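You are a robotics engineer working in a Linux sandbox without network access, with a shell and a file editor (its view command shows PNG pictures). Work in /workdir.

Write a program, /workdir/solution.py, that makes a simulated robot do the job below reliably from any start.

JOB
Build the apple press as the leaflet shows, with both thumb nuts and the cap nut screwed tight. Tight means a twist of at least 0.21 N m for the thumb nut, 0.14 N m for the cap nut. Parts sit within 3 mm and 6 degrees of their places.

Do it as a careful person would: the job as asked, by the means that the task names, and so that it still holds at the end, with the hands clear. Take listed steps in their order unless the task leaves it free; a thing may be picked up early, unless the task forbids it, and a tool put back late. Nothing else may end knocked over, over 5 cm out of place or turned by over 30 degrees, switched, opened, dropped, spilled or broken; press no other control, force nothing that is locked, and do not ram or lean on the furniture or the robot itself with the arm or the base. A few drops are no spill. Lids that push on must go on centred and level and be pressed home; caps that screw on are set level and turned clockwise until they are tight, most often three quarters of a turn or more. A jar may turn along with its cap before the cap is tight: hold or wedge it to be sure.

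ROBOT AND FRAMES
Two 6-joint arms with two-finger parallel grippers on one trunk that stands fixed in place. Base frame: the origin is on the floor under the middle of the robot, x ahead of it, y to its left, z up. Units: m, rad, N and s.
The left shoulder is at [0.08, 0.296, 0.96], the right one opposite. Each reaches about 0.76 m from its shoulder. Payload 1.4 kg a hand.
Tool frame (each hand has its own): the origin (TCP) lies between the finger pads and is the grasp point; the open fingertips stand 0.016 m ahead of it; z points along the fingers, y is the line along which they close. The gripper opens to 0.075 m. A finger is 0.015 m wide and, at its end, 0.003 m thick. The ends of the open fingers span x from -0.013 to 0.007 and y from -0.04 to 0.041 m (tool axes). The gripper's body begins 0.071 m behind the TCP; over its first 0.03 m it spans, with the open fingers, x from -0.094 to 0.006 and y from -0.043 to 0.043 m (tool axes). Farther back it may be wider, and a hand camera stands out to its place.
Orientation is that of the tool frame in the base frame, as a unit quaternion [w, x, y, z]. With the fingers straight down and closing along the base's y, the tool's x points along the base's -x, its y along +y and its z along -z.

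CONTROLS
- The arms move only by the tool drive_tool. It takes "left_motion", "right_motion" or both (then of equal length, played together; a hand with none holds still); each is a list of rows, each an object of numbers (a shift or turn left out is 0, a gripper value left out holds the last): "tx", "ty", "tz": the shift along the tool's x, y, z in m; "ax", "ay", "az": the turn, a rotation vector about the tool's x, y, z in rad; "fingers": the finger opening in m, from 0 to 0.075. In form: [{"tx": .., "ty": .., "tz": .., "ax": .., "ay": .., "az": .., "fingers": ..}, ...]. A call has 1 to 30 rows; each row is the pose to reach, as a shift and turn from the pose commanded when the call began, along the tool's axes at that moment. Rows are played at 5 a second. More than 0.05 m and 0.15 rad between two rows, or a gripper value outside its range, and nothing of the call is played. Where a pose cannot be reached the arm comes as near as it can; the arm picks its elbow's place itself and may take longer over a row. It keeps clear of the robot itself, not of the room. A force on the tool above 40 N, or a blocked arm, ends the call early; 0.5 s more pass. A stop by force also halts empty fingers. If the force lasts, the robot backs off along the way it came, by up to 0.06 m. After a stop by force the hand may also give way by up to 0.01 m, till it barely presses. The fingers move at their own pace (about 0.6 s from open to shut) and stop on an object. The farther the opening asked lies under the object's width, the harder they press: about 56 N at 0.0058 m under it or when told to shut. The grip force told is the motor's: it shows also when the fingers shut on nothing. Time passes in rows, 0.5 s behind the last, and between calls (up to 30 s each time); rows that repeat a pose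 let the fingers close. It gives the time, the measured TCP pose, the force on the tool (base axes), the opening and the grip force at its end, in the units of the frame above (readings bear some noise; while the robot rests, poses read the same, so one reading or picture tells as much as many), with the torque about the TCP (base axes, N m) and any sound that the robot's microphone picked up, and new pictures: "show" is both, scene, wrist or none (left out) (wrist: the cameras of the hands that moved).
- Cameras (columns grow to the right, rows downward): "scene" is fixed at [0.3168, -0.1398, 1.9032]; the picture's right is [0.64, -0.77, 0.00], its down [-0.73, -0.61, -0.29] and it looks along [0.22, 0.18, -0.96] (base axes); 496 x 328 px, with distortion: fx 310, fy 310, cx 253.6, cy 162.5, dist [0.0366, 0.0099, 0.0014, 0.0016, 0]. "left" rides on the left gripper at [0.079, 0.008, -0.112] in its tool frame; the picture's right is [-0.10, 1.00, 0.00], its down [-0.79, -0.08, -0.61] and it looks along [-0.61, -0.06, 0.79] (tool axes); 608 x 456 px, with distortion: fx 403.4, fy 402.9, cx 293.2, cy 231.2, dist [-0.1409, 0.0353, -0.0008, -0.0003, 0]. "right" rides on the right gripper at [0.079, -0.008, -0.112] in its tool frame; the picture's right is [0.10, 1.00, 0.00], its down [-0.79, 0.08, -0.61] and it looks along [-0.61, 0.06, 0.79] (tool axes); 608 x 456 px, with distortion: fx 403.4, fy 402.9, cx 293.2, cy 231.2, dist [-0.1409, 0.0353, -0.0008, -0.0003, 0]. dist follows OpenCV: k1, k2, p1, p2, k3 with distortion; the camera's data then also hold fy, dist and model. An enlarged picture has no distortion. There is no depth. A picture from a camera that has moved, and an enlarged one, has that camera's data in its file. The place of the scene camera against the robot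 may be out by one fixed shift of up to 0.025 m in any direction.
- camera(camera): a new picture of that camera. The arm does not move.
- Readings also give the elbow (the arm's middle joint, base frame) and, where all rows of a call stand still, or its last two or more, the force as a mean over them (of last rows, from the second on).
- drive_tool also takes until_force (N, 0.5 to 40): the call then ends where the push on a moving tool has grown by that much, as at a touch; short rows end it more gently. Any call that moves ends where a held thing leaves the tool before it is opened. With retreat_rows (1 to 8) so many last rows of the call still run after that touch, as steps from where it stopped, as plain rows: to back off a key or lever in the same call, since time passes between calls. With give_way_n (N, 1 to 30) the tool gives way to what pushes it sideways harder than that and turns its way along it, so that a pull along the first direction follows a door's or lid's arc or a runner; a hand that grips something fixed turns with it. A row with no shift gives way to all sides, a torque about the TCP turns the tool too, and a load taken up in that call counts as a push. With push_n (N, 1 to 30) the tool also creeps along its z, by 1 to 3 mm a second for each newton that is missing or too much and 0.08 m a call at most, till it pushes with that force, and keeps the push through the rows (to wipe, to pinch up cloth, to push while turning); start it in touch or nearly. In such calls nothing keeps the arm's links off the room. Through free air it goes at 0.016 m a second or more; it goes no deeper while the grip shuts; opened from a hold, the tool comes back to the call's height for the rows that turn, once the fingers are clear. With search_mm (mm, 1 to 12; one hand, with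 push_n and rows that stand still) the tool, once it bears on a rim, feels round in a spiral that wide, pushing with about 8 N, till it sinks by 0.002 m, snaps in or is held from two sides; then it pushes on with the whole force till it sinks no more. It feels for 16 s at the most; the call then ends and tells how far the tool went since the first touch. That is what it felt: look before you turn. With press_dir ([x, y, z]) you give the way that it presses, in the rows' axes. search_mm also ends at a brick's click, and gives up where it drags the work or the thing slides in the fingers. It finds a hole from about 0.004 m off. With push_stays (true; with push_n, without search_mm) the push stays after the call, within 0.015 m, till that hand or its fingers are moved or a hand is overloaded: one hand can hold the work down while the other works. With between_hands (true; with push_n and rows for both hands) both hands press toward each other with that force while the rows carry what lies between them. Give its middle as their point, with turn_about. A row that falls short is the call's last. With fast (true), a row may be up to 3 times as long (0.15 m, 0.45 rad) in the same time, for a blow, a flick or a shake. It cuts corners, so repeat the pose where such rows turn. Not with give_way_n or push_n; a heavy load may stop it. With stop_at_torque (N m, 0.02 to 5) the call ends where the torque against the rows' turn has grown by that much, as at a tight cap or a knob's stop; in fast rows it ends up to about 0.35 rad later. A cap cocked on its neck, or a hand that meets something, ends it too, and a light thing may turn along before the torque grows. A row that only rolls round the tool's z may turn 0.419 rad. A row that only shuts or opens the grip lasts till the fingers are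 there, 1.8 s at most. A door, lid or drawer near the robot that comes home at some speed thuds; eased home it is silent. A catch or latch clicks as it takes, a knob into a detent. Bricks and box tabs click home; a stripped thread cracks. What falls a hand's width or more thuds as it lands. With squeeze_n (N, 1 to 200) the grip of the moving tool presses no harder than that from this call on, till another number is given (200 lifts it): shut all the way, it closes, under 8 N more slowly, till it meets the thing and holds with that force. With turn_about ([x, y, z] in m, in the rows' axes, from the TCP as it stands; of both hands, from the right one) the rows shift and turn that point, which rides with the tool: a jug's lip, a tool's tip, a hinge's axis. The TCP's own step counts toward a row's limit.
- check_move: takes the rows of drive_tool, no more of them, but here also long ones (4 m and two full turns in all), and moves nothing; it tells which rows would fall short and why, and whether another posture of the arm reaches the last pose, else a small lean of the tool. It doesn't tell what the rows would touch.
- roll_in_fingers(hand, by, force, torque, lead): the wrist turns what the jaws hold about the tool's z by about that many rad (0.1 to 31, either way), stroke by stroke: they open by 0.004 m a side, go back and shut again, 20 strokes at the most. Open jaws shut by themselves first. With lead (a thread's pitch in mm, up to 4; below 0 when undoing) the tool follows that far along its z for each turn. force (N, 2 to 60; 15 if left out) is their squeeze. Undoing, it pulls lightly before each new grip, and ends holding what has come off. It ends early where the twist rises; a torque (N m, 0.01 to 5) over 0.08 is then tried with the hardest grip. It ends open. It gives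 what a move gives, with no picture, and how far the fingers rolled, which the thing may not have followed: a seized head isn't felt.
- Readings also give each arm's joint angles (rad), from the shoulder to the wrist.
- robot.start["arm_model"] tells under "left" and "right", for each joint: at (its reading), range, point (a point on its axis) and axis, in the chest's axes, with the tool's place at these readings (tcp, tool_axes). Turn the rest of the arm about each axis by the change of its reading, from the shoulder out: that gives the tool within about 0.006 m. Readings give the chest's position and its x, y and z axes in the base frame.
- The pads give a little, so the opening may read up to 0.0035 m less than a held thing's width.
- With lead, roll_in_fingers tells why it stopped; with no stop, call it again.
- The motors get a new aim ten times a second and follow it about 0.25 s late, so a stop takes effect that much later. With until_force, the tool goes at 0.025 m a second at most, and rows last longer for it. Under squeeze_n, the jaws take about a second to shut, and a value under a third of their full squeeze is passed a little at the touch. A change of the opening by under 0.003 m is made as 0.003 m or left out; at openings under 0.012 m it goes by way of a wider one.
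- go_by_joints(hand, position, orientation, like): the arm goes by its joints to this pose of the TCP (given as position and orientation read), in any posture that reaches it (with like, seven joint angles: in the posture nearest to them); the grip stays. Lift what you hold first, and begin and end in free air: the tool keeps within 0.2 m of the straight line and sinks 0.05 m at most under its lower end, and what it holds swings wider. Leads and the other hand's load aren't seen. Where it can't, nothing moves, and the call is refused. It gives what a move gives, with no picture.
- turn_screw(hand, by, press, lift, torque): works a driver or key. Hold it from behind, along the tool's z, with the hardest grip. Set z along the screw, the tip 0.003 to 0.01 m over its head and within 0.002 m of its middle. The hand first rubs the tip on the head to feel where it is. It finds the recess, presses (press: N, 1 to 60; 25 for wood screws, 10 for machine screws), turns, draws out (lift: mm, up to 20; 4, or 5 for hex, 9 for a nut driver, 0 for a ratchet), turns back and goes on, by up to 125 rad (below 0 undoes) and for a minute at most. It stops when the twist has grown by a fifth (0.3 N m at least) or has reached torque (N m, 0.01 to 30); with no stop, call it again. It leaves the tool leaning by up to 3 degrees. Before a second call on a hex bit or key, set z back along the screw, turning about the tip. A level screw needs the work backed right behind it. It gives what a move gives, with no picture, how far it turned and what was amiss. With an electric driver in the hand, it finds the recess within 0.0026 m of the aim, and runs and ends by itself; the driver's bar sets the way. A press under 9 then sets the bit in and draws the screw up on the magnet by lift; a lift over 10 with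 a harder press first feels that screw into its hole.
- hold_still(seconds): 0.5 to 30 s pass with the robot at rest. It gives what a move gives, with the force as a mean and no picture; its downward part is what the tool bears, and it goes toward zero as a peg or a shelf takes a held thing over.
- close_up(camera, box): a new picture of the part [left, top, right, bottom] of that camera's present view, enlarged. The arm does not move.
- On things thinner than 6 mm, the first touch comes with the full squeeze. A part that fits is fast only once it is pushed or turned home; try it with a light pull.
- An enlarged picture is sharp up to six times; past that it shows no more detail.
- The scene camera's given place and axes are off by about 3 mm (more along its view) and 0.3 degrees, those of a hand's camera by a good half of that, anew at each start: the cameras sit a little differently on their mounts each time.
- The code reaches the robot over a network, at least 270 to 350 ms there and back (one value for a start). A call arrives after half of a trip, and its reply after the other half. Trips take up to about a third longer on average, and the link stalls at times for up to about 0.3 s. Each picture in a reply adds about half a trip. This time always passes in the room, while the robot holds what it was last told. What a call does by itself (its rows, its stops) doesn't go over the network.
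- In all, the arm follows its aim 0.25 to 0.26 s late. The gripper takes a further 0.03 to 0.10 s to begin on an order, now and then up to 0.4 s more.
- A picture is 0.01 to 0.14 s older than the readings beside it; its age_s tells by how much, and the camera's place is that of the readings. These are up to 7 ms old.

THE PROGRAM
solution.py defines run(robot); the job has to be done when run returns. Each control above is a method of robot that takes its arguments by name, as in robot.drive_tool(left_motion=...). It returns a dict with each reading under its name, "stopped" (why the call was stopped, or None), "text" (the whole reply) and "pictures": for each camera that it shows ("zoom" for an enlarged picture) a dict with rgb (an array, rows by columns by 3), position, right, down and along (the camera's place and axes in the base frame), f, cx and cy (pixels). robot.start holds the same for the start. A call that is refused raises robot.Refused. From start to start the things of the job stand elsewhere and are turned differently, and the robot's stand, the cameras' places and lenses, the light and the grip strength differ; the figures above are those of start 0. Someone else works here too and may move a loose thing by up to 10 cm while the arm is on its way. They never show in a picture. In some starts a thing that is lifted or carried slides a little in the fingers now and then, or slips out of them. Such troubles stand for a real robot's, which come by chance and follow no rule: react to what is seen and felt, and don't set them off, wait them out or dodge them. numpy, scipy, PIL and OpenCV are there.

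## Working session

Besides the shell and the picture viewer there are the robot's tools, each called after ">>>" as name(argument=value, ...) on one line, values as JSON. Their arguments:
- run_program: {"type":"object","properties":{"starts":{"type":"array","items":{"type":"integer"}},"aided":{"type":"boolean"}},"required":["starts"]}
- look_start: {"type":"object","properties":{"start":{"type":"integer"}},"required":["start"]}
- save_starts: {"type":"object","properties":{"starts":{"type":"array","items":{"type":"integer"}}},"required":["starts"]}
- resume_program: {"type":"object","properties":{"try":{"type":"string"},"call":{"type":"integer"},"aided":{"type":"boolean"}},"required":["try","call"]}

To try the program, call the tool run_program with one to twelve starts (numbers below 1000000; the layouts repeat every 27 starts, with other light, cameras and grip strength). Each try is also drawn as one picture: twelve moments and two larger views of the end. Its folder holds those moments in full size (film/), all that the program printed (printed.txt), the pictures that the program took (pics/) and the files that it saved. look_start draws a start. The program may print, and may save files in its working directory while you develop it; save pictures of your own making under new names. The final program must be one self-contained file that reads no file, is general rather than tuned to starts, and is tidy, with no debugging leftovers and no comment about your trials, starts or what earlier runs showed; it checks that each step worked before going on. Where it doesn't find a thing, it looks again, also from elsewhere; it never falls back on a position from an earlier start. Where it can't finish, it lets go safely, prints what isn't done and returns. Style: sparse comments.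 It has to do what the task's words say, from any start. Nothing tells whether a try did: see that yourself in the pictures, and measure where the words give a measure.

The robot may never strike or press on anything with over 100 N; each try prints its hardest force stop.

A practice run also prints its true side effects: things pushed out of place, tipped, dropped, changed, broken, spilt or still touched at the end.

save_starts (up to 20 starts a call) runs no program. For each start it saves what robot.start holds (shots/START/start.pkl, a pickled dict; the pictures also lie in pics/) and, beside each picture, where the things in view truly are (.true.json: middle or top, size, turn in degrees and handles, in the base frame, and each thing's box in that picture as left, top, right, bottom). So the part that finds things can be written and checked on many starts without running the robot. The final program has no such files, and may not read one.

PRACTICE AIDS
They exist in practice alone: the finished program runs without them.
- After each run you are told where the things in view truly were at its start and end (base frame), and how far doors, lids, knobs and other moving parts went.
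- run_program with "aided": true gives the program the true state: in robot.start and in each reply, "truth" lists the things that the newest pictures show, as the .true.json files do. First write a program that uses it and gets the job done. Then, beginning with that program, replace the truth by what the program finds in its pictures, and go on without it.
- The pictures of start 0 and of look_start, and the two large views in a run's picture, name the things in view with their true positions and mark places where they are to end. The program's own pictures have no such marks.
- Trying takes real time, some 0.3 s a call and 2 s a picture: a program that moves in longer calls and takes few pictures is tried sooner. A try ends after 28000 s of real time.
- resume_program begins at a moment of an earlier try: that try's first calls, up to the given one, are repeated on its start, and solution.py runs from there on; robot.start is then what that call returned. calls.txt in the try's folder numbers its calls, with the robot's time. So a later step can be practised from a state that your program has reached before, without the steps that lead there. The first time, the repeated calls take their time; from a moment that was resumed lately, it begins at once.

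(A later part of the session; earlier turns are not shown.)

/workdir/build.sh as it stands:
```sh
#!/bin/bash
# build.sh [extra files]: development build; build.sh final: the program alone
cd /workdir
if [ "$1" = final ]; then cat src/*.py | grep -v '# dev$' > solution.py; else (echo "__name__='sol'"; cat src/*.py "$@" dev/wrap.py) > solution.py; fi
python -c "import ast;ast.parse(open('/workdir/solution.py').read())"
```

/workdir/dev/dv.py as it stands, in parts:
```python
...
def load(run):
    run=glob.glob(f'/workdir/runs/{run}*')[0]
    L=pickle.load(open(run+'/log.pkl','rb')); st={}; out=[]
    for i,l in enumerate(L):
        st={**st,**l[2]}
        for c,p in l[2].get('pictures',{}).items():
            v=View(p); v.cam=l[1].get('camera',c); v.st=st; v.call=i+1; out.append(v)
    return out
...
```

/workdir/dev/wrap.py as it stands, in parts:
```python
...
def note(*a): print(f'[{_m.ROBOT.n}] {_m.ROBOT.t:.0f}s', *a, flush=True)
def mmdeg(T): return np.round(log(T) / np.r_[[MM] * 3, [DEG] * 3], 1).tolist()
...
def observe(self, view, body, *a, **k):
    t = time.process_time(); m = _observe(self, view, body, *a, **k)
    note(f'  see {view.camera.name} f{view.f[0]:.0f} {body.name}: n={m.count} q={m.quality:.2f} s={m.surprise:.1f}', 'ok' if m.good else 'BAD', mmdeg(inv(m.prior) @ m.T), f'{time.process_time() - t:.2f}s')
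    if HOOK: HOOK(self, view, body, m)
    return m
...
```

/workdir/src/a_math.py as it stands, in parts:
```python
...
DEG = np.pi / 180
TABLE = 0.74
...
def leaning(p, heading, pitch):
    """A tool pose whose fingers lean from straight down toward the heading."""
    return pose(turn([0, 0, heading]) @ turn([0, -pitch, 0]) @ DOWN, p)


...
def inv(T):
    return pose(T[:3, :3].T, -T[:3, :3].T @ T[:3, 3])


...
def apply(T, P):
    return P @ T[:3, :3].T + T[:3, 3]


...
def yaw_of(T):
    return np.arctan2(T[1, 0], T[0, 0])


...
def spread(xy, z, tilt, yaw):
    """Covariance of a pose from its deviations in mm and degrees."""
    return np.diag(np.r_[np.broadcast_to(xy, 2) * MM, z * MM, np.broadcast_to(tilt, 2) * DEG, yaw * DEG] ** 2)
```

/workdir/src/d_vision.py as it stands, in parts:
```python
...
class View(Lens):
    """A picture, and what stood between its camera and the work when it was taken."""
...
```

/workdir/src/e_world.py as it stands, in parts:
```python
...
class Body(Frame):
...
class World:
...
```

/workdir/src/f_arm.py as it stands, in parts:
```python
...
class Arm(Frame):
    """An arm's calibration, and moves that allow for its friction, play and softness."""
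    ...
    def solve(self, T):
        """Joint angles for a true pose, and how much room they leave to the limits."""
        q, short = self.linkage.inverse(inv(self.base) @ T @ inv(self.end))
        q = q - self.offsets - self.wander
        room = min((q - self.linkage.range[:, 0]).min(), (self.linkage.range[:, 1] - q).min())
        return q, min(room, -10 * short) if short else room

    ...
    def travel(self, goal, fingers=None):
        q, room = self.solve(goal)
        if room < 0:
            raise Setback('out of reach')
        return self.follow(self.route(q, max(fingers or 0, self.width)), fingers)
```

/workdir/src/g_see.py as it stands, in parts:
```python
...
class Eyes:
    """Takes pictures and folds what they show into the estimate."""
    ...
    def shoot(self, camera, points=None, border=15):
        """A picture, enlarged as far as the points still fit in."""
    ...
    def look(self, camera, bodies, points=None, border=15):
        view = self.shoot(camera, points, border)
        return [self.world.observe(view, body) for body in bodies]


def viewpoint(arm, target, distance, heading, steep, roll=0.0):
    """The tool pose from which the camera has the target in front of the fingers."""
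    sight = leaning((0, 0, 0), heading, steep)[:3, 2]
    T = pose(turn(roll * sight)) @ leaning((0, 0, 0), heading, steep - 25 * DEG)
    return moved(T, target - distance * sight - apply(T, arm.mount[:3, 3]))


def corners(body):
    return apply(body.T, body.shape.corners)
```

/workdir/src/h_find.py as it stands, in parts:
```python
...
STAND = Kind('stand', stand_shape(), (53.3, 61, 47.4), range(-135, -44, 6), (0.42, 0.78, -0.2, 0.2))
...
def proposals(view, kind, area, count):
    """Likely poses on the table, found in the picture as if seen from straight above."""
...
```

```bash
cd /workdir && cat src/g_see.py src/h_find.py dev/wrap.py dev/off.py
```

```text
# ---------------------------------------------------------------- looking

class Eyes:
    """Takes pictures and folds what they show into the estimate."""

    def __init__(self, world, robot):
        self.world, self.robot = world, robot
        picture = robot.start['pictures']['scene']
        self.scene = Frame(world, None, camera_pose(picture), spread(13, 13, 0.35, 0.35))
        self.scene.name, self.scene.lens = 'scene', Lens(picture)

    def shoot(self, camera, points=None, border=15):
        """A picture, enlarged as far as the points still fit in."""
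        lens, picture = camera.lens, None
        if points is not None:
            uv = np.clip(lens.pixels(apply(inv(camera.T), np.array(points))), 0, lens.size)
            share = np.clip(((np.ptp(uv, axis=0) + 2 * border) / lens.size).max(), 0.22, 1)
            if share < 0.85:
                size = share * lens.size
                corner = np.clip((uv.min(0) + uv.max(0) - size) / 2, 1, lens.size - size - 1)
                box = [int(round(c)) for c in np.r_[corner, corner + size]]
                picture = self.robot.close_up(camera=camera.name, box=box)['pictures']['zoom']
        picture = picture or self.robot.camera(camera=camera.name)['pictures'][camera.name]
        arm = camera.parent
        if arm:
            arm.take_pose(camera_pose(picture) @ inv(arm.mount))
            arm.forget(0.05)
        return View(picture, camera)

    def look(self, camera, bodies, points=None, border=15):
        view = self.shoot(camera, points, border)
        return [self.world.observe(view, body) for body in bodies]


def viewpoint(arm, target, distance, heading, steep, roll=0.0):
    """The tool pose from which the camera has the target in front of the fingers."""
    sight = leaning((0, 0, 0), heading, steep)[:3, 2]
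    T = pose(turn(roll * sight)) @ leaning((0, 0, 0), heading, steep - 25 * DEG)
    return moved(T, target - distance * sight - apply(T, arm.mount[:3, 3]))


def corners(body):
    return apply(body.T, body.shape.corners)


class Kind:
    """What is known of a sort of part: the yaws that it may have, and where it may lie."""

    def __init__(self, name, shape, levels, yaws, area, mass=0.0, foot=0.0):
        self.name, self.shape, self.mass, self.foot = name, shape, mass, foot * MM
        self.levels, self.yaws, self.area = np.array(levels) * MM, np.array(yaws) * DEG, np.array(area)


def loaded_rack():
    s = rack_shape()
    stave = stave_shape()
    s.lines, s.circles = list(s.lines), []
    for x, y in SLOTS:
        s.lines += list(stave.lines + [x, y, 10 * MM])
        s.hulls += [H + [x, y, 10 * MM] for H in stave.hulls]
    return s.done()


LEFT, RIGHT = (0.28, 0.84, 0.0, 0.52), (0.28, 0.82, -0.6, 0.08)
STAND = Kind('stand', stand_shape(), (53.3, 61, 47.4), range(-135, -44, 6), (0.42, 0.78, -0.2, 0.2))
RACK = Kind('rack', loaded_rack(), (10, 106, 117), range(-135, -44, 3), LEFT)
BEAM = Kind('beam', beam_shape(), (0, 17.5), range(-180, 0, 3), LEFT, 0.4, 50)
RING = Kind('ring', ring_shape(), (20,), range(0, 45, 5), RIGHT, 0.25)
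HOOP = Kind('hoop', hoop_shape(), (0, 25.6), range(0, 45, 5), RIGHT, 0.15)
PLATE = Kind('plate', plate_shape(), (13, 69), [0], RIGHT, 0.1)
WHEEL = Kind('wheel', wheel_shape(), (7, 13), range(0, 90, 9), RIGHT, 0.15)
NUT = Kind('thumb nut', nut_shape(), (17,), [0], RIGHT, 0.04)
CAP = Kind('cap nut', cap_shape(), (4, 15, 18), [0], RIGHT, 0.04)
STAVE = Kind('stave', stave_shape(), (), [], LEFT, 0.04, 10)


def proposals(view, kind, area, count):
    """Likely poses on the table, found in the picture as if seen from straight above."""
    cell = (1.2 if kind.shape.radius < 0.03 else 2) * MM
    P, D = kind.shape.outline(UP * 100, 2.5 * cell)
    pad = int(norm(P[:, :2]).max() / cell) + 2
    nx, ny = int((area[1] - area[0]) / cell), int((area[3] - area[2]) / cell)
    x, y = np.meshgrid(area[0] + (np.arange(nx + 2 * pad) - pad) * cell, area[2] + (np.arange(ny + 2 * pad) - pad) * cell)
    score, total = np.zeros((len(kind.yaws), ny, nx), np.float32), 0
    for z in kind.levels:
        C = apply(inv(view.camera.T), np.dstack([x, y, np.full_like(x, TABLE + kind.foot + z)]))
        uv = view.pixels(C).astype(np.float32)
        maps = edge_maps(cv2.remap(view.image, uv[..., 0], uv[..., 1], cv2.INTER_LINEAR,
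                                   borderMode=cv2.BORDER_REPLICATE)) * view.inside(uv, 0)
        i = np.flatnonzero((np.abs(P[:, 2] - z) < 0.3 * MM) & (np.abs(D[:, 2]) < 0.1))
        i = i[::len(i) // 110 + 1]
        total += len(i)
        for layer, yaw in zip(score, kind.yaws):
            cells = np.round(turned(P[i, :2], yaw) / cell).astype(int) + pad
            for (u, v), k in zip(cells, direction_bins(turned(D[i, :2], yaw + np.pi / 2))):
                layer += maps[k, v:v + ny, u:u + nx]
    best, found = score.max(0), []
    for _ in range(count):
        v, u = np.unravel_index(best.argmax(), best.shape)
        found.append((best[v, u] / total, flat(area[0] + u * cell, area[2] + v * cell, TABLE + kind.foot,
                                               kind.yaws[score[:, v, u].argmax()])))
        cv2.circle(best, (int(u), int(v)), int(0.012 / cell), -1e3, -1)
    return found




# ---- development only
import pickle, time, sys, types, traceback
np.set_printoptions(precision=3, suppress=True, linewidth=170)
_m = types.ModuleType('sol'); _m.__dict__.update(globals()); sys.modules['sol'] = _m
LOG = []
class Recorder:
    def __init__(self, robot):
        self.__dict__.update(robot=robot, start=robot.start, Refused=robot.Refused, n=0, t=0, truth={})
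        LOG.append(('start', {}, self.pack(robot.start), 0))
    def pack(self, r):
        return {k: (v if k != 'pictures' else {c: {a: (b if a != 'rgb' else cv2.imencode('.png', b, [16, 1])[1]) for a, b in p.items()} for c, p in v.items()}) for k, v in r.items()}
    def __getattr__(self, name):
        def call(**kw):
            t = time.time()
            try: r = getattr(self.robot, name)(**kw)
            except self.Refused as e:
                self.n += 1; LOG.append((name, kw, {'refused': str(e)}, 0)); print('REFUSED', name, e); raise
            self.n += 1; self.t = r.get('time_s', self.t)
            LOG.append((name, kw, self.pack(r), time.time() - t))
            extra = [l for l in r['text'].split('\n') if not l.startswith(('left', 'right', 'time_s', 'chest', 'truth'))] if name not in ('camera', 'close_up') else []
            if r.get('stopped') or extra: print(f'  [{self.n}] {name}:', r.get('stopped'), '|'.join(extra)[:300])
            return r
        return call
    def __reduce__(self): return (_same_robot, ())
def _same_robot(): return _m.ROBOT
_m._same_robot = _same_robot; _m.Recorder = Recorder
def note(*a): print(f'[{_m.ROBOT.n}] {_m.ROBOT.t:.0f}s', *a, flush=True)
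def mmdeg(T): return np.round(log(T) / np.r_[[MM] * 3, [DEG] * 3], 1).tolist()
def checkpoint(obj, name):
    for sh in list(HANDS.values()): pass
    pickle.dump(obj, open(f'ck_{_m.ROBOT.n:04d}_{name}.pkl', 'wb'))
MOVES = []
_follow = Arm.follow
def follow(self, path, *a, **k):
    q0 = self.angles.copy(); r = _follow(self, path, *a, **k)
    MOVES.append(dict(n=_m.ROBOT.n, side=self.side, q0=q0, path=np.array(path), cmd=self.command.copy(), q=self.q.copy(), ang=self.angles, drive=self.drive.copy(), fr=self.friction.copy(), bias=self.bias.copy(), held=self.held and self.held.name, free=k.get('free', True), miss=log(inv(self.place(path[-1])) @ self.T), dp=self.T[:3, 3] - self.place(path[-1])[:3, 3]))
    return r
Arm.follow = follow
_observe = World.observe
HOOK = None
def observe(self, view, body, *a, **k):
    t = time.process_time(); m = _observe(self, view, body, *a, **k)
    note(f'  see {view.camera.name} f{view.f[0]:.0f} {body.name}: n={m.count} q={m.quality:.2f} s={m.surprise:.1f}', 'ok' if m.good else 'BAD', mmdeg(inv(m.prior) @ m.T), f'{time.process_time() - t:.2f}s')
    if HOOK: HOOK(self, view, body, m)
    return m
World.observe = observe
_run = run
def run(robot):
    _m.ROBOT = Recorder(robot)
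    try:
        _run(_m.ROBOT)
    finally:
        if not getattr(robot, 'fake', False): pickle.dump((LOG, MOVES), open('log.pkl', 'wb'))
# offline helpers: exec this after building
import glob, os, json
__name__ = 'sol'
exec(compile(open('/workdir/solution.py').read(), '/workdir/solution.py', 'exec'))
def rundir(run): return sorted(glob.glob(f'/workdir/runs/{run}*'))[0]
def unpack(r):
    r = dict(r)
    if 'pictures' in r: r['pictures'] = {c: {**p, 'rgb': cv2.imdecode(p['rgb'], 1)} for c, p in r['pictures'].items()}
    return r
class Done(BaseException): pass
class Fake:
    fake = True
    class Refused(Exception): pass
    def __init__(self, run, stop=10**9):
        self.L, self.M = pickle.load(open(rundir(run) + '/log.pkl', 'rb')); self.start = unpack(self.L[0][2]); self.i = 0; self.stop = stop
    def __getattr__(self, name):
        def call(**kw):
            self.i += 1
            if self.i >= len(self.L) or self.i > self.stop: raise Done()
            n, _, r, _ = self.L[self.i]
            if (n in ('camera', 'close_up')) != (name in ('camera', 'close_up')): print('DIVERGED at', self.i, n, name); raise Done()
            if 'refused' in r: raise self.Refused(r['refused'])
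            r = unpack(r)
            if r.get('pictures'): p = list(r['pictures'].values())[0]; r['pictures'] = {k: p for k in ('zoom', 'left', 'right', 'scene')}
            return r
        return call
def replay(run_, stop=10**9):
    try: run(Fake(run_, stop))
    except Done: pass
def canvas(view, sc=1.0, gam=0.7):
    im = (255 * (view.rgb[:, :, ::-1] / 255.) ** gam).astype(np.uint8)
    return cv2.resize(im, None, fx=sc, fy=sc, interpolation=cv2.INTER_CUBIC if sc >= 1 else cv2.INTER_AREA)
def draw(im, m, sc=1.0, col=(0, 255, 0), T=None):
    if not hasattr(m, 'P'): return im
    for u in m.view.pixels(apply(m.T if T is None else T, m.P)): cv2.circle(im, tuple(np.round(((u + .5) * sc - .5) * 16).astype(int)), 11, col, -1, cv2.LINE_AA, 4)
    return im
def sheet(I, cols, name='tmp/s.png'):
    H = max(i.shape[0] for i in I); W = max(i.shape[1] for i in I)
    I = [cv2.copyMakeBorder(i, 0, H - i.shape[0], 0, W - i.shape[1], 0) for i in I]
    while len(I) % cols: I.append(I[0] * 0)
    cv2.imwrite('/workdir/' + name, np.vstack([np.hstack(I[i:i + cols]) for i in range(0, len(I), cols)]))
def truth_of(s):
    T = {}
    for c in ('scene', 'left', 'right'):
        for t in json.load(open(f'/workdir/shots/{s % 27}/pics/000_{c}.true.json'))['things']: T.setdefault(t['name'], set()).add((*t['centre'], t['yaw']))
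    return T
class Shot:
    def __init__(self, s): self.start = pickle.load(open(f'/workdir/shots/{s}/start.pkl', 'rb'))
```

```bash
cd /workdir && ls start0/pics shots/0 shots/0/pics runs runs/007* | head -80; cat shots/0/pics/000_scene.true.json | head -c 3000; python - <<'E'
import pickle
s=pickle.load(open('/workdir/shots/0/start.pkl','rb'))
print(s.keys()); print(s['text'][:1500])
E
```

```text
runs:
003_start1
004_start1
005_start0
006_start0
007_start0
008_start12
008_start19
009_start0
009_start16
009_start25
009_start7
010_start0
011_start0
012_start0
013_start0

runs/007_start0:
calls.txt
film
film.png
log.pkl
pics
printed.txt
solution.py

shots/0:
pics
start.pkl

shots/0/pics:
000_left.json
000_left.png
000_left.true.json
000_right.json
000_right.png
000_right.true.json
000_scene.json
000_scene.png
000_scene.true.json

start0/pics:
000_left.json
000_left.png
000_right.json
000_right.png
000_scene.json
000_scene.png
{"time_s": 0.0, "things": [{"name": "press stand", "centre": [0.566, 0.017, 0.846], "size": [0.228, 0.2, 0.212], "yaw": -90.0, "tilt": 0, "foot_top_z": [0.74, 0.952], "box": [236, 142, 296, 206]}, {"name": "socket ring", "centre": [0.656, -0.206, 0.75], "size": [0.135, 0.135, 0.02], "yaw": -86.0, "tilt": 0, "foot_top_z": [0.74, 0.76], "box": [305, 179, 344, 217]}, {"name": "oak stave", "centre": [0.45, 0.342, 0.805], "size": [0.014, 0.035, 0.11], "yaw": -102.0, "tilt": 0, "foot_top_z": [0.75, 0.86], "box": [173, 138, 185, 150]}, {"name": "oak stave", "centre": [0.518, 0.328, 0.805], "size": [0.014, 0.035, 0.11], "yaw": -102.0, "tilt": 0, "foot_top_z": [0.75, 0.86], "box": [188, 125, 200, 142]}, {"name": "oak stave", "centre": [0.44, 0.293, 0.805], "size": [0.014, 0.035, 0.11], "yaw": -102.0, "tilt": 0, "foot_top_z": [0.75, 0.86], "box": [180, 146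, 193, 161]}, {"name": "oak stave", "centre": [0.508, 0.279, 0.805], "size": [0.014, 0.035, 0.11], "yaw": -102.0, "tilt": 0, "foot_top_z": [0.75, 0.86], "box": [195, 135, 207, 151]}, {"name": "oak stave", "centre": [0.498, 0.23, 0.805], "size": [0.014, 0.035, 0.11], "yaw": -102.0, "tilt": 0, "foot_top_z": [0.75, 0.86], "box": [203, 146, 215, 160]}, {"name": "oak stave", "centre": [0.43, 0.244, 0.805], "size": [0.014, 0.035, 0.11], "yaw": -102.0, "tilt": 0, "foot_top_z": [0.75, 0.86], "box": [187, 156, 201, 171]}, {"name": "oak stave", "centre": [0.42, 0.195, 0.805], "size": [0.014, 0.035, 0.11], "yaw": -102.0, "tilt": 0, "foot_top_z": [0.75, 0.86], "box": [195, 167, 209, 181]}, {"name": "oak stave", "centre": [0.488, 0.181, 0.805], "size": [0.014, 0.035, 0.11], "yaw": -102.0, "tilt": 0, "foot_top_z": [0.75, 0.86], "box": [211, 155, 223, 171]}, {"name": "basket hoop", "centre": [0.729, -0.4, 0.753], "size": [0.128, 0.128, 0.026], "yaw": -85.0, "tilt": 0, "foot_top_z": [0.74, 0.766], "box": [359, 197, 400, 235]}, {"name": "pressing plate", "centre": [0.449, -0.183, 0.774], "size": [0.094, 0.094, 0.069], "yaw": -94.0, "tilt": 0, "foot_top_z": [0.74, 0.809], "box": [273, 223, 299, 250]}, {"name": "press beam", "centre": [0.665, 0.283, 0.808], "size": [0.23, 0.04, 0.107], "yaw": -116.0, "tilt": 0, "foot_top_z": [0.755, 0.862], "box": [213, 88, 242, 142]}, {"name": "hand wheel", "centre": [0.438, -0.387, 0.747], "size": [0.107, 0.107, 0.014], "yaw": -75.0, "tilt": 0, "foot_top_z": [0.74, 0.754], "box": [314, 261, 347, 295]}, {"name": "thumb nut", "centre": [0.431, -0.091, 0.748], "size": [0.029, 0.029, 0.017], "yaw": -86.0, "tilt": 0, "foot_top_z": [0.74, 0.757], "box": [259, 220, 267, 228]}, {"name": "thumb nut", "centre": [0.533, -0.271, 0.748], "size": [0.029, 0.029, 0.017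], "yaw": -58.0, "tilt": 0, "foot_top_z": [0.74, 0.757], "box": [315, 230, 323, 239]}]}dict_keys(['stopped', 'text', 'time_s', 'left_position', 'left_orientation', 'left_contact_force', 'left_wrist_torque', 'left_grip_width', 'left_grasp_force', 'left_joint angles', 'left_elbow', 'right_position', 'right_orientation', 'right_contact_force', 'right_wrist_torque', 'right_grip_width', 'right_grasp_force', 'right_joint angles', 'right_elbow', 'chest position', 'chest axes', 'pictures', 'arm_model'])
time_s: 0.0
left_position: [0.3104, 0.2475, 0.9971]
left_orientation: [0.003, 0.001, 1.0, 0.004]
left_contact_force: [-0.1, -0.5, 0.5]
left_wrist_torque: [0.03, -0.02, -0.06]
left_grip_width: 0.075
left_grasp_force: 0.0
left_joint angles: [0.182, 0.098, 0.0, 1.655, 1.384, 1.58, 0.18]
left_elbow: [0.105, 0.292, 1.223]
right_position: [0.2894, -0.4167, 0.9955]
right_orientation: [-0.008, 0.005, 1.0, 0.002]
right_contact_force: [0.1, -0.3, -0.6]
right_wrist_torque: [0.01, 0.01, 0.0]
right_grip_width: 0.075
right_grasp_force: 0.0
right_joint angles: [-0.403, 0.112, 0.0, 1.649, 1.398, 1.573, -0.394]
right_elbow: [0.1048, -0.3191, 1.2221]
chest position: [0.0, 0.0, 0.9602]
chest axes: [[1.0, 0.0, 0.0], [0.0, 1.0, 0.0], [0.0, 0.0, 1.0]]
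```

View /workdir/start0/pics/000_scene.png

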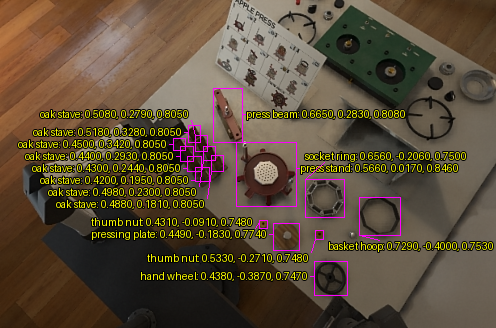

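```bash
cd /workdir && ls runs/007_start0/pics | grep png | tr '\n' ' '; cat dev/dv.py; cat tmp/sheet.py
```

```text
000_left.png 000_right.png 000_scene.png 002_left.png 004_left.png 005_zoom.png 006_zoom.png 007_zoom.png 009_zoom.png 011_left.png 012_zoom.png 013_zoom.png 014_zoom.png 015_zoom.png 018_left.png 019_zoom.png 020_zoom.png 022_left.png 023_zoom.png 024_zoom.png 025_zoom.png 028_left.png 029_zoom.png 030_zoom.png 031_zoom.png 032_zoom.png 034_left.png 037_left.png 038_zoom.png 039_zoom.png 042_right.png 043_zoom.png 044_zoom.png 046_right.png 049_right.png 050_zoom.png 051_zoom.png 052_zoom.png 053_zoom.png 054_zoom.png 057_right.png 058_zoom.png 059_zoom.png 061_right.png 062_zoom.png 063_zoom.png 065_zoom.png 067_right.png 068_zoom.png 069_zoom.png import sys,pickle,glob,os,json,inspect
for _f in ('kin','base','geo','parts'): exec(open(f'/workdir/dev/{_f}.py').read())
def load(run):
    run=glob.glob(f'/workdir/runs/{run}*')[0]
    L=pickle.load(open(run+'/log.pkl','rb')); st={}; out=[]
    for i,l in enumerate(L):
        st={**st,**l[2]}
        for c,p in l[2].get('pictures',{}).items():
            v=View(p); v.cam=l[1].get('camera',c); v.st=st; v.call=i+1; out.append(v)
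    return out
def visible(v,sh,T,px=5,others=(),counts=None):
    eye=inv(T)[:3,3]; P,D,N=sh.sample(eye,px*np.linalg.norm(eye)/v.f[0],counts)
    C=apply(T,P); uv=v.pixels(C); ok=v.inside(uv)&(C[:,2]>0.02)
    i=np.nonzero(ok)[0]; ok[i]=~sh.hides(P[i],eye)
    for o,To in others:
        i=np.nonzero(ok)[0]; ok[i]=~o.hides(apply(inv(To),C[i]),inv(To)[:3,3],0)
    t=v.pixels(apply(T,P+1e-4*D))-uv; t/=np.linalg.norm(t,axis=1)[:,None]+1e-12
    return P,uv,np.c_[t[:,1],-t[:,0]],ok,N
def overlay(v,items,sc=1.5,gam=0.7):
    im=(255*(v.rgb[:,:,::-1]/255.)**gam).astype(np.uint8); im=cv2.resize(im,None,fx=sc,fy=sc,interpolation=cv2.INTER_CUBIC)
    for sh,T in items:
        P,uv,n,ok,_=visible(v,sh,T,4,[(a,b) for a,b in items if b is not T])
        for u in uv[ok]: cv2.circle(im,tuple(np.round(((u+.5)*sc-.5)*16).astype(int)),12,(0,255,0),-1,cv2.LINE_AA,4)
    return im
def sheet(I,cols,name='tmp/s.png'):
    H=max(i.shape[0] for i in I);W=max(i.shape[1] for i in I)
    I=[cv2.copyMakeBorder(i,0,H-i.shape[0],0,W-i.shape[1],0) for i in I]
    while len(I)%cols: I.append(I[0]*0)
    cv2.imwrite('/workdir/'+name,np.vstack([np.hstack(I[i:i+cols]) for i in range(0,len(I),cols)]))
def dT(x): return T_of(rv(x[3:]),x[:3])
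def pnp(v,pts,uv):
    r=v.rays(uv)[:,:2]; ok,a,t=cv2.solvePnP(np.array(pts,float)/1000,np.ascontiguousarray(r),np.eye(3),None,flags=cv2.SOLVEPNP_SQPNP)
    return T_of(rv(a.ravel()),t.ravel())
def fit_dims(make,views,Ts,free,par,sched=(12,8,5,3,2,1.5,1.2),wp=0.3,others=None,extra=None,group=None,pw=(1e3,30)):
    """views share the shape parameters; each has a free pose."""
    par={**{k:p.default for k,p in inspect.signature(make).parameters.items()},**par}; Ts=list(Ts); group=group or list(range(len(views))); nv=len(Ts); T0=list(Ts); nf=len(free); p0=dict(par)
    for sig in sched:
        sh=make(**par); shs=[make(**{**par,k:par[k]+0.05}) for k in free]; Js=[];pos=[];st=[]
        for m,v in enumerate(views):
            j=group[m]; T=Ts[j]
            if extra: sh=make(**{**par,**extra[m]}); shs=[make(**{**par,**extra[m],k:par[k]+0.05}) for k in free]
            P,uv,n,ok,N=visible(v,sh,T,5,others[m] if others else ()); J=np.zeros((len(P),nf+6*nv)); eye=inv(T)[:3,3]
            for k,s2 in enumerate(shs): J[:,k]=((v.pixels(apply(T,s2.sample(eye,1,N)[0]))-uv)*n).sum(1)/0.05
            for k in range(6): J[:,nf+6*j+k]=((v.pixels(apply(T@dT(np.eye(6)[k]*1e-5),P))-uv)*n).sum(1)/1e-5
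            a,b=v.peaks(uv[ok],n[ok],int(sig*3+1)); Js.append(J[ok]);pos.append(a);st.append(b)
        J=np.vstack(Js);pos=np.vstack(pos);st=np.vstack(st); a=st**2/(st**2+36.)*(st>1.5)
        L=np.r_[np.full(nf,wp),np.tile([pw[0]]*3+[pw[1]]*3,nv)]; x=np.zeros(J.shape[1]); off=np.r_[[par[k]-p0[k] for k in free],np.zeros(6*nv)]
        if pw[0]>1e4: off[nf:]=np.concatenate([np.r_[(inv(a_)@b_)[:3,3],logr((inv(a_)@b_)[:3,:3])] for a_,b_ in zip(T0,Ts)])
        for it in range(8):
            w=a*np.exp(-.5*((pos-(J@x)[:,None])/sig)**2); W=w.sum(1); r=(w*pos).sum(1)/(W+1e-9); W=W/(W+.15)/sig**2
            H=(J.T*W)@J+np.diag(L); x=np.linalg.solve(H,(J.T*W)@r-L*off)
        for k,key in enumerate(free): par[key]+=x[k]
        Ts=[T@dT(x[nf+6*j:nf+6*j+6]) for j,T in enumerate(Ts)]
    sd=np.sqrt(np.diag(inv(H)))
    if free: print(' '.join(f'{k}={par[k]:.2f}({sd[i]:.2f})' for i,k in enumerate(free)),'inl',round(float((W*sig**2).mean()),2))
    return par,Ts
def planar(x,y,z,yaw): return T_of(Rz(np.radians(yaw)),[x,y,z])

def tool(v,h=None):
    h=h or v.cam; return T_of(quat_R(v.st[h+'_orientation']),v.st[h+'_position'])

_F={}
def fingers_of(v):
    if v.cam=='scene': return []
    w=round(1000*v.st[v.cam+'_grip_width'])
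    if w not in _F: _F[w]=make_fingers(w)
    return [(_F[w],inv(v.T)@tool(v))]
def coarse(v,sh,T,reach,shrink=2,yaws=(0,),scales=(1,)):
    best=(-9,)
    for y in yaws:
      for sc in scales:
        T1=T@T_of(Rz(np.radians(y)),0); T1[:3,3]*=sc
        P,uv,n,ok,_=visible(v,sh,T1,2*shrink)
        if ok.sum()<5: continue
        S,ax=v.slide(uv[ok],n[ok],reach,shrink); j,i=np.unravel_index(S.argmax(),S.shape)
        if S.max()>best[0]:
            m=uv[ok].mean(0); a,b=v.rays([m,m+[ax[i],ax[j]]]); a/=np.linalg.norm(a); b/=np.linalg.norm(b); c=np.cross(a,b)
            best=(S.max(),T_of(rv(c*np.arcsin(np.linalg.norm(c))/(np.linalg.norm(c)+1e-12)),0)@T1)
    return best[1]
import sys,cv2,numpy as np,glob,os,pickle
run=glob.glob(f'runs/{sys.argv[1]}*')[0] if not os.path.isdir(sys.argv[1]) else sys.argv[1]
L=pickle.load(open(run+'/log.pkl','rb'))
P=[(i,c,p) for i,l in enumerate(L) for c,p in l[2].get('pictures',{}).items()]
if len(sys.argv)==2:
    print([(k,i,c,round(p['f'])) for k,(i,c,p) in enumerate(P)]); sys.exit()
ids=[]
for part in sys.argv[2].split(','):
    if '-' in part: a,b=part.split('-'); ids+=range(int(a),int(b)+1)
    else: ids.append(int(part))
cols=int(sys.argv[3]) if len(sys.argv)>3 else 3
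sc=float(sys.argv[4]) if len(sys.argv)>4 else 1
gam=float(sys.argv[5]) if len(sys.argv)>5 else 0.8
I=[]
for k in ids:
    if k>=len(P): continue
    i,c,p=P[k]
    im=cv2.imdecode(p['rgb'],1)[:,:,::-1]; o=np.zeros((456,608,3),np.uint8); o[:im.shape[0],:im.shape[1]]=im[:456,:608]
    o=(255*(o/255.)**gam).astype(np.uint8)
    o=cv2.resize(o,None,fx=sc,fy=sc,interpolation=cv2.INTER_AREA if sc<1 else cv2.INTER_CUBIC)
    cv2.putText(o,f'{k} c{i+1} {c}',(4,16),0,0.55,(0,255,255),1)
    I.append(o)
while len(I)%cols: I.append(I[0]*0)
cv2.imwrite('tmp/s.png',np.vstack([np.hstack(I[i:i+cols]) for i in range(0,len(I),cols)]))
```

```bash
cd /workdir && python tmp/sheet.py 007 3,4,8,17,18,20,21,22,29,33,43,46 3 0.9 0.7 && echo ok
```

```text
ok
```

View /workdir/tmp/s.png

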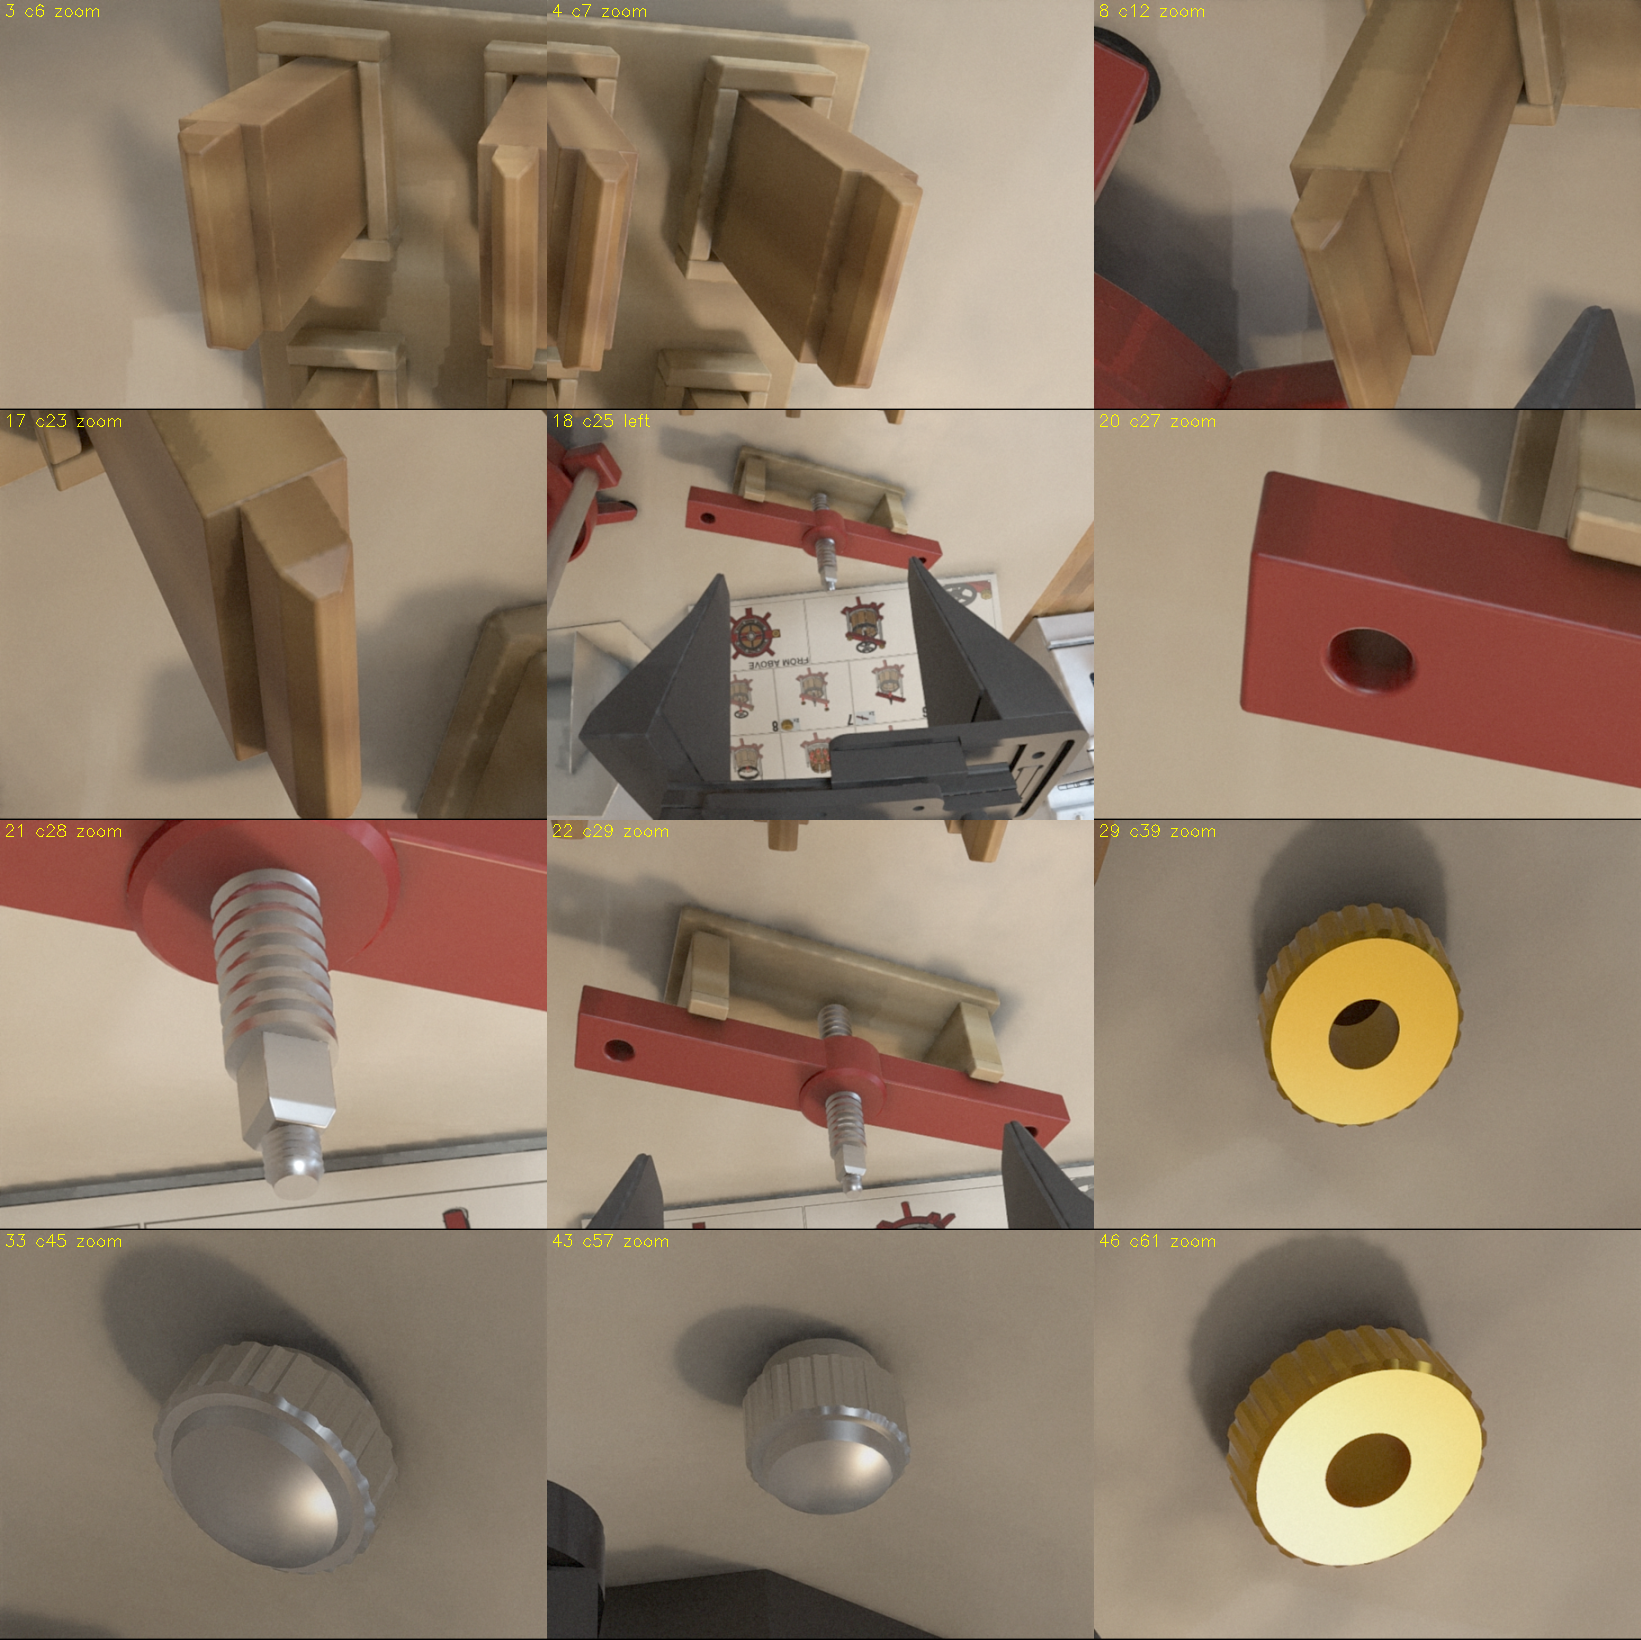

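```bash
cd /workdir && python - <<'E'
import pickle,numpy as np,json
np.set_printoptions(precision=2,suppress=True,linewidth=150)
for s in range(27):
    st=pickle.load(open(f'shots/{s}/start.pkl','rb')); p=st['pictures']['scene']
    print(s,np.array(p['position']),np.array(p['along']),round(p['f']),p['rgb'].shape[:2],np.array(st['left_position']),np.array(st['right_position']), np.array(st['chest position']))
print(st['arm_model']['left']['range'])
E
```

```text
0 [ 0.32 -0.14  1.9 ] [ 0.22  0.18 -0.96] 310 (328, 496) [0.31 0.25 1.  ] [ 0.29 -0.42  1.  ] [0.   0.   0.96]
1 [0.27 0.71 1.59] [ 0.37 -0.61 -0.7 ] 438 (328, 496) [0.24 0.49 0.99] [ 0.29 -0.43  0.99] [0.   0.   0.96]
2 [0.54 0.79 1.57] [ 0.02 -0.72 -0.69] 431 (328, 496) [0.24 0.49 0.99] [ 0.28 -0.43  0.99] [-0.    0.    0.96]
3 [0.42 0.83 1.4 ] [ 0.18 -0.8  -0.57] 412 (328, 496) [0.31 0.25 1.03] [ 0.29 -0.42  0.99] [-0.    0.    0.96]
4 [0.14 0.01 2.25] [ 0.29 -0.02 -0.96] 438 (328, 496) [0.22 0.51 1.  ] [ 0.29 -0.41  1.  ] [ 0.   -0.    0.96]
5 [0.24 0.1  1.91] [ 0.17 -0.03 -0.99] 402 (328, 496) [0.23 0.5  0.99] [ 0.26 -0.06  1.  ] [ 0.   -0.    0.96]
6 [ 0.19 -0.24  1.87] [ 0.27  0.28 -0.92] 323 (328, 496) [0.32 0.23 1.  ] [ 0.29 -0.41  0.99] [ 0.   -0.    0.96]
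7 [0.28 0.05 1.92] [ 0.2  -0.04 -0.98] 403 (328, 496) [0.23 0.5  0.99] [ 0.29 -0.42  0.99] [ 0.   -0.    0.96]
8 [ 0.28 -0.22  1.93] [ 0.25  0.2  -0.95] 348 (328, 496) [0.24 0.49 0.99] [ 0.28 -0.43  1.  ] [-0.   -0.    0.96]
9 [0.27 0.89 1.41] [ 0.38 -0.75 -0.54] 438 (328, 496) [0.29 0.27 1.  ] [ 0.27 -0.03  1.  ] [-0.    0.    0.96]
10 [ 0.02 -0.3   2.17] [ 0.34  0.26 -0.9 ] 438 (328, 496) [0.29 0.27 1.  ] [ 0.29 -0.41  0.99] [ 0.   -0.    0.96]
11 [0.35 0.83 1.54] [ 0.27 -0.69 -0.67] 435 (328, 496) [0.32 0.23 1.  ] [ 0.29 -0.41  1.  ] [-0.    0.    0.96]
12 [0.43 0.79 1.41] [ 0.17 -0.79 -0.59] 412 (328, 496) [0.31 0.25 1.  ] [ 0.29 -0.43  0.99] [ 0.   -0.    0.96]
13 [0.18 0.05 1.89] [ 0.32 -0.01 -0.95] 375 (328, 496) [0.23 0.5  0.99] [ 0.29 -0.42  0.99] [-0.    0.    0.96]
14 [0.18 0.28 2.22] [ 0.23 -0.19 -0.96] 438 (328, 496) [0.24 0.49 0.99] [ 0.28 -0.44  1.  ] [0.   0.   0.96]
15 [ 0.33 -0.32  1.88] [ 0.15  0.29 -0.95] 283 (328, 496) [0.32 0.23 1.  ] [ 0.27 -0.06  1.  ] [-0.    0.    0.96]
16 [0.13 0.06 1.89] [ 0.35 -0.   -0.94] 381 (328, 496) [0.23 0.49 1.03] [ 0.28 -0.42  0.99] [ 0.   -0.    0.96]
17 [0.32 0.09 1.95] [ 0.15 -0.06 -0.99] 381 (328, 496) [0.23 0.49 1.03] [ 0.29 -0.43  1.02] [ 0.   -0.    0.96]
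18 [0.22 0.04 1.92] [ 0.27 -0.03 -0.96] 393 (328, 496) [0.24 0.49 0.99] [ 0.28 -0.43  0.99] [-0.    0.    0.96]
19 [0.33 0.01 1.95] [ 0.16  0.   -0.99] 365 (328, 496) [0.25 0.48 1.  ] [ 0.27 -0.45  1.  ] [0.   0.   0.96]
20 [ 0.35 -0.15  1.94] [ 0.09  0.17 -0.98] 299 (328, 496) [0.24 0.49 0.99] [ 0.26 -0.08  1.  ] [-0.   -0.    0.96]
21 [ 0.12 -0.25  1.86] [ 0.31  0.29 -0.91] 328 (328, 496) [0.3  0.26 1.02] [ 0.29 -0.41  1.  ] [ 0.   -0.    0.96]
22 [0.36 0.6  1.75] [ 0.25 -0.42 -0.88] 433 (328, 496) [0.22 0.51 1.02] [ 0.3  -0.41  1.  ] [0.   0.   0.96]
23 [ 0.25 -0.09  1.93] [ 0.21  0.12 -0.97] 302 (328, 496) [0.24 0.48 0.99] [ 0.28 -0.44  0.99] [ 0.   -0.    0.96]
24 [ 0.2  -0.01  1.91] [ 0.28  0.05 -0.96] 383 (328, 496) [0.23 0.5  0.99] [ 0.28 -0.43  0.99] [0.   0.   0.96]
25 [ 0.28 -0.14  1.93] [ 0.24  0.18 -0.95] 342 (328, 496) [0.23 0.5  1.03] [ 0.29 -0.42  0.99] [0.   0.   0.96]
26 [ 0.16 -0.01  2.26] [ 0.3   0.05 -0.95] 438 (328, 496) [0.24 0.49 0.99] [ 0.28 -0.43  0.99] [ 0.   -0.    0.96]
[[-2.58309, 3.01942], [-1.53589, 2.05949], [0.0, 0.0], [0.03491, 3.05433], [-1.53589, 1.53589], [0.03491, 3.10669], [-2.05949, 2.05949]]
```

```bash
cd /workdir && cat > tmp/t1.py <<'E'

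def area_corners(a, top=0.0):
    return [[x, y, TABLE + z] for x in a[:2] for y in a[2:] for z in (0, top)]

def run(robot):
    world = World(); world.floor = 0.88
    arms = [Arm(world, robot, s) for s in ('left', 'right')]
    eyes = Eyes(world, robot)
    view = View(robot.start['pictures']['scene'], eyes.scene)
    score, T = proposals(view, STAND, STAND.area, 1)[0]
    stand = Body(world, 'stand', STAND.shape, None, T, spread(20, 0.3, 0.05, 4)); world.bodies.append(stand)
    world.observe(view, stand)
    eyes.look(eyes.scene, [stand], corners(stand))
    for a in ((0.33, 0.8, 0.05, 0.47), (0.33, 0.6, -0.29, -0.02), (0.33, 0.6, -0.52, -0.25), (0.55, 0.82, -0.33, -0.06), (0.55, 0.82, -0.56, -0.29), (0.33, 0.82, -0.56, -0.02)):
        eyes.shoot(eyes.scene, area_corners(a, 0.05), 2)
    for arm in arms:
        target = apply(stand.T, [0, 0, 0.08] * np.ones(3))
        d = target - arm.linkage.foot; h = np.arctan2(d[1], d[0])
        for dist, dh, steep, roll in ((0.40, 0, 45, 0), (0.33, 25, 55, -25), (0.33, -20, 35, 30), (0.3, 0, 62, 0)):
            T = viewpoint(arm, target, dist, h + arm.sign * dh * DEG, steep * DEG, arm.sign * roll * DEG)
            note('goal', T[:3, 3], arm.solve(T))
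            try: arm.travel(T)
            except Setback as e: note('setback', e); continue
            note('miss', mmdeg(inv(T) @ arm.T), arm.friction * 1e3, arm.bias * 1e3)
            eyes.look(arm.camera, [stand, arm.hand])
            note('offsets', arm.offsets / DEG, 'stand', stand.T[:3, 3], yaw_of(stand.T) / DEG)
        for x, y, hd in ((0.42, 0.27, -10), (0.68, 0.27, 0)) if arm.sign > 0 else ((0.42, -0.18, 15), (0.42, -0.42, -10), (0.66, -0.2, 10), (0.66, -0.44, -10)):
            T = viewpoint(arm, np.array([x, y, TABLE]), 0.42, hd * DEG, (20 if x < 0.5 else 38) * DEG)
            try: arm.travel(T)
            except Setback as e: note('setback', e); continue
            note('miss', mmdeg(inv(T) @ arm.T), arm.friction * 1e3, arm.bias * 1e3)
            eyes.look(arm.camera, [stand])
        arm.travel(leaning((0.24, arm.sign * 0.42, 1.0), arm.sign * 30 * DEG, 0))
    eyes.look(eyes.scene, [stand], corners(stand))
    note('stand', stand.T[:3, 3], yaw_of(stand.T) / DEG)
E
./build.sh tmp/t1.py && echo built
```

```text
built
```

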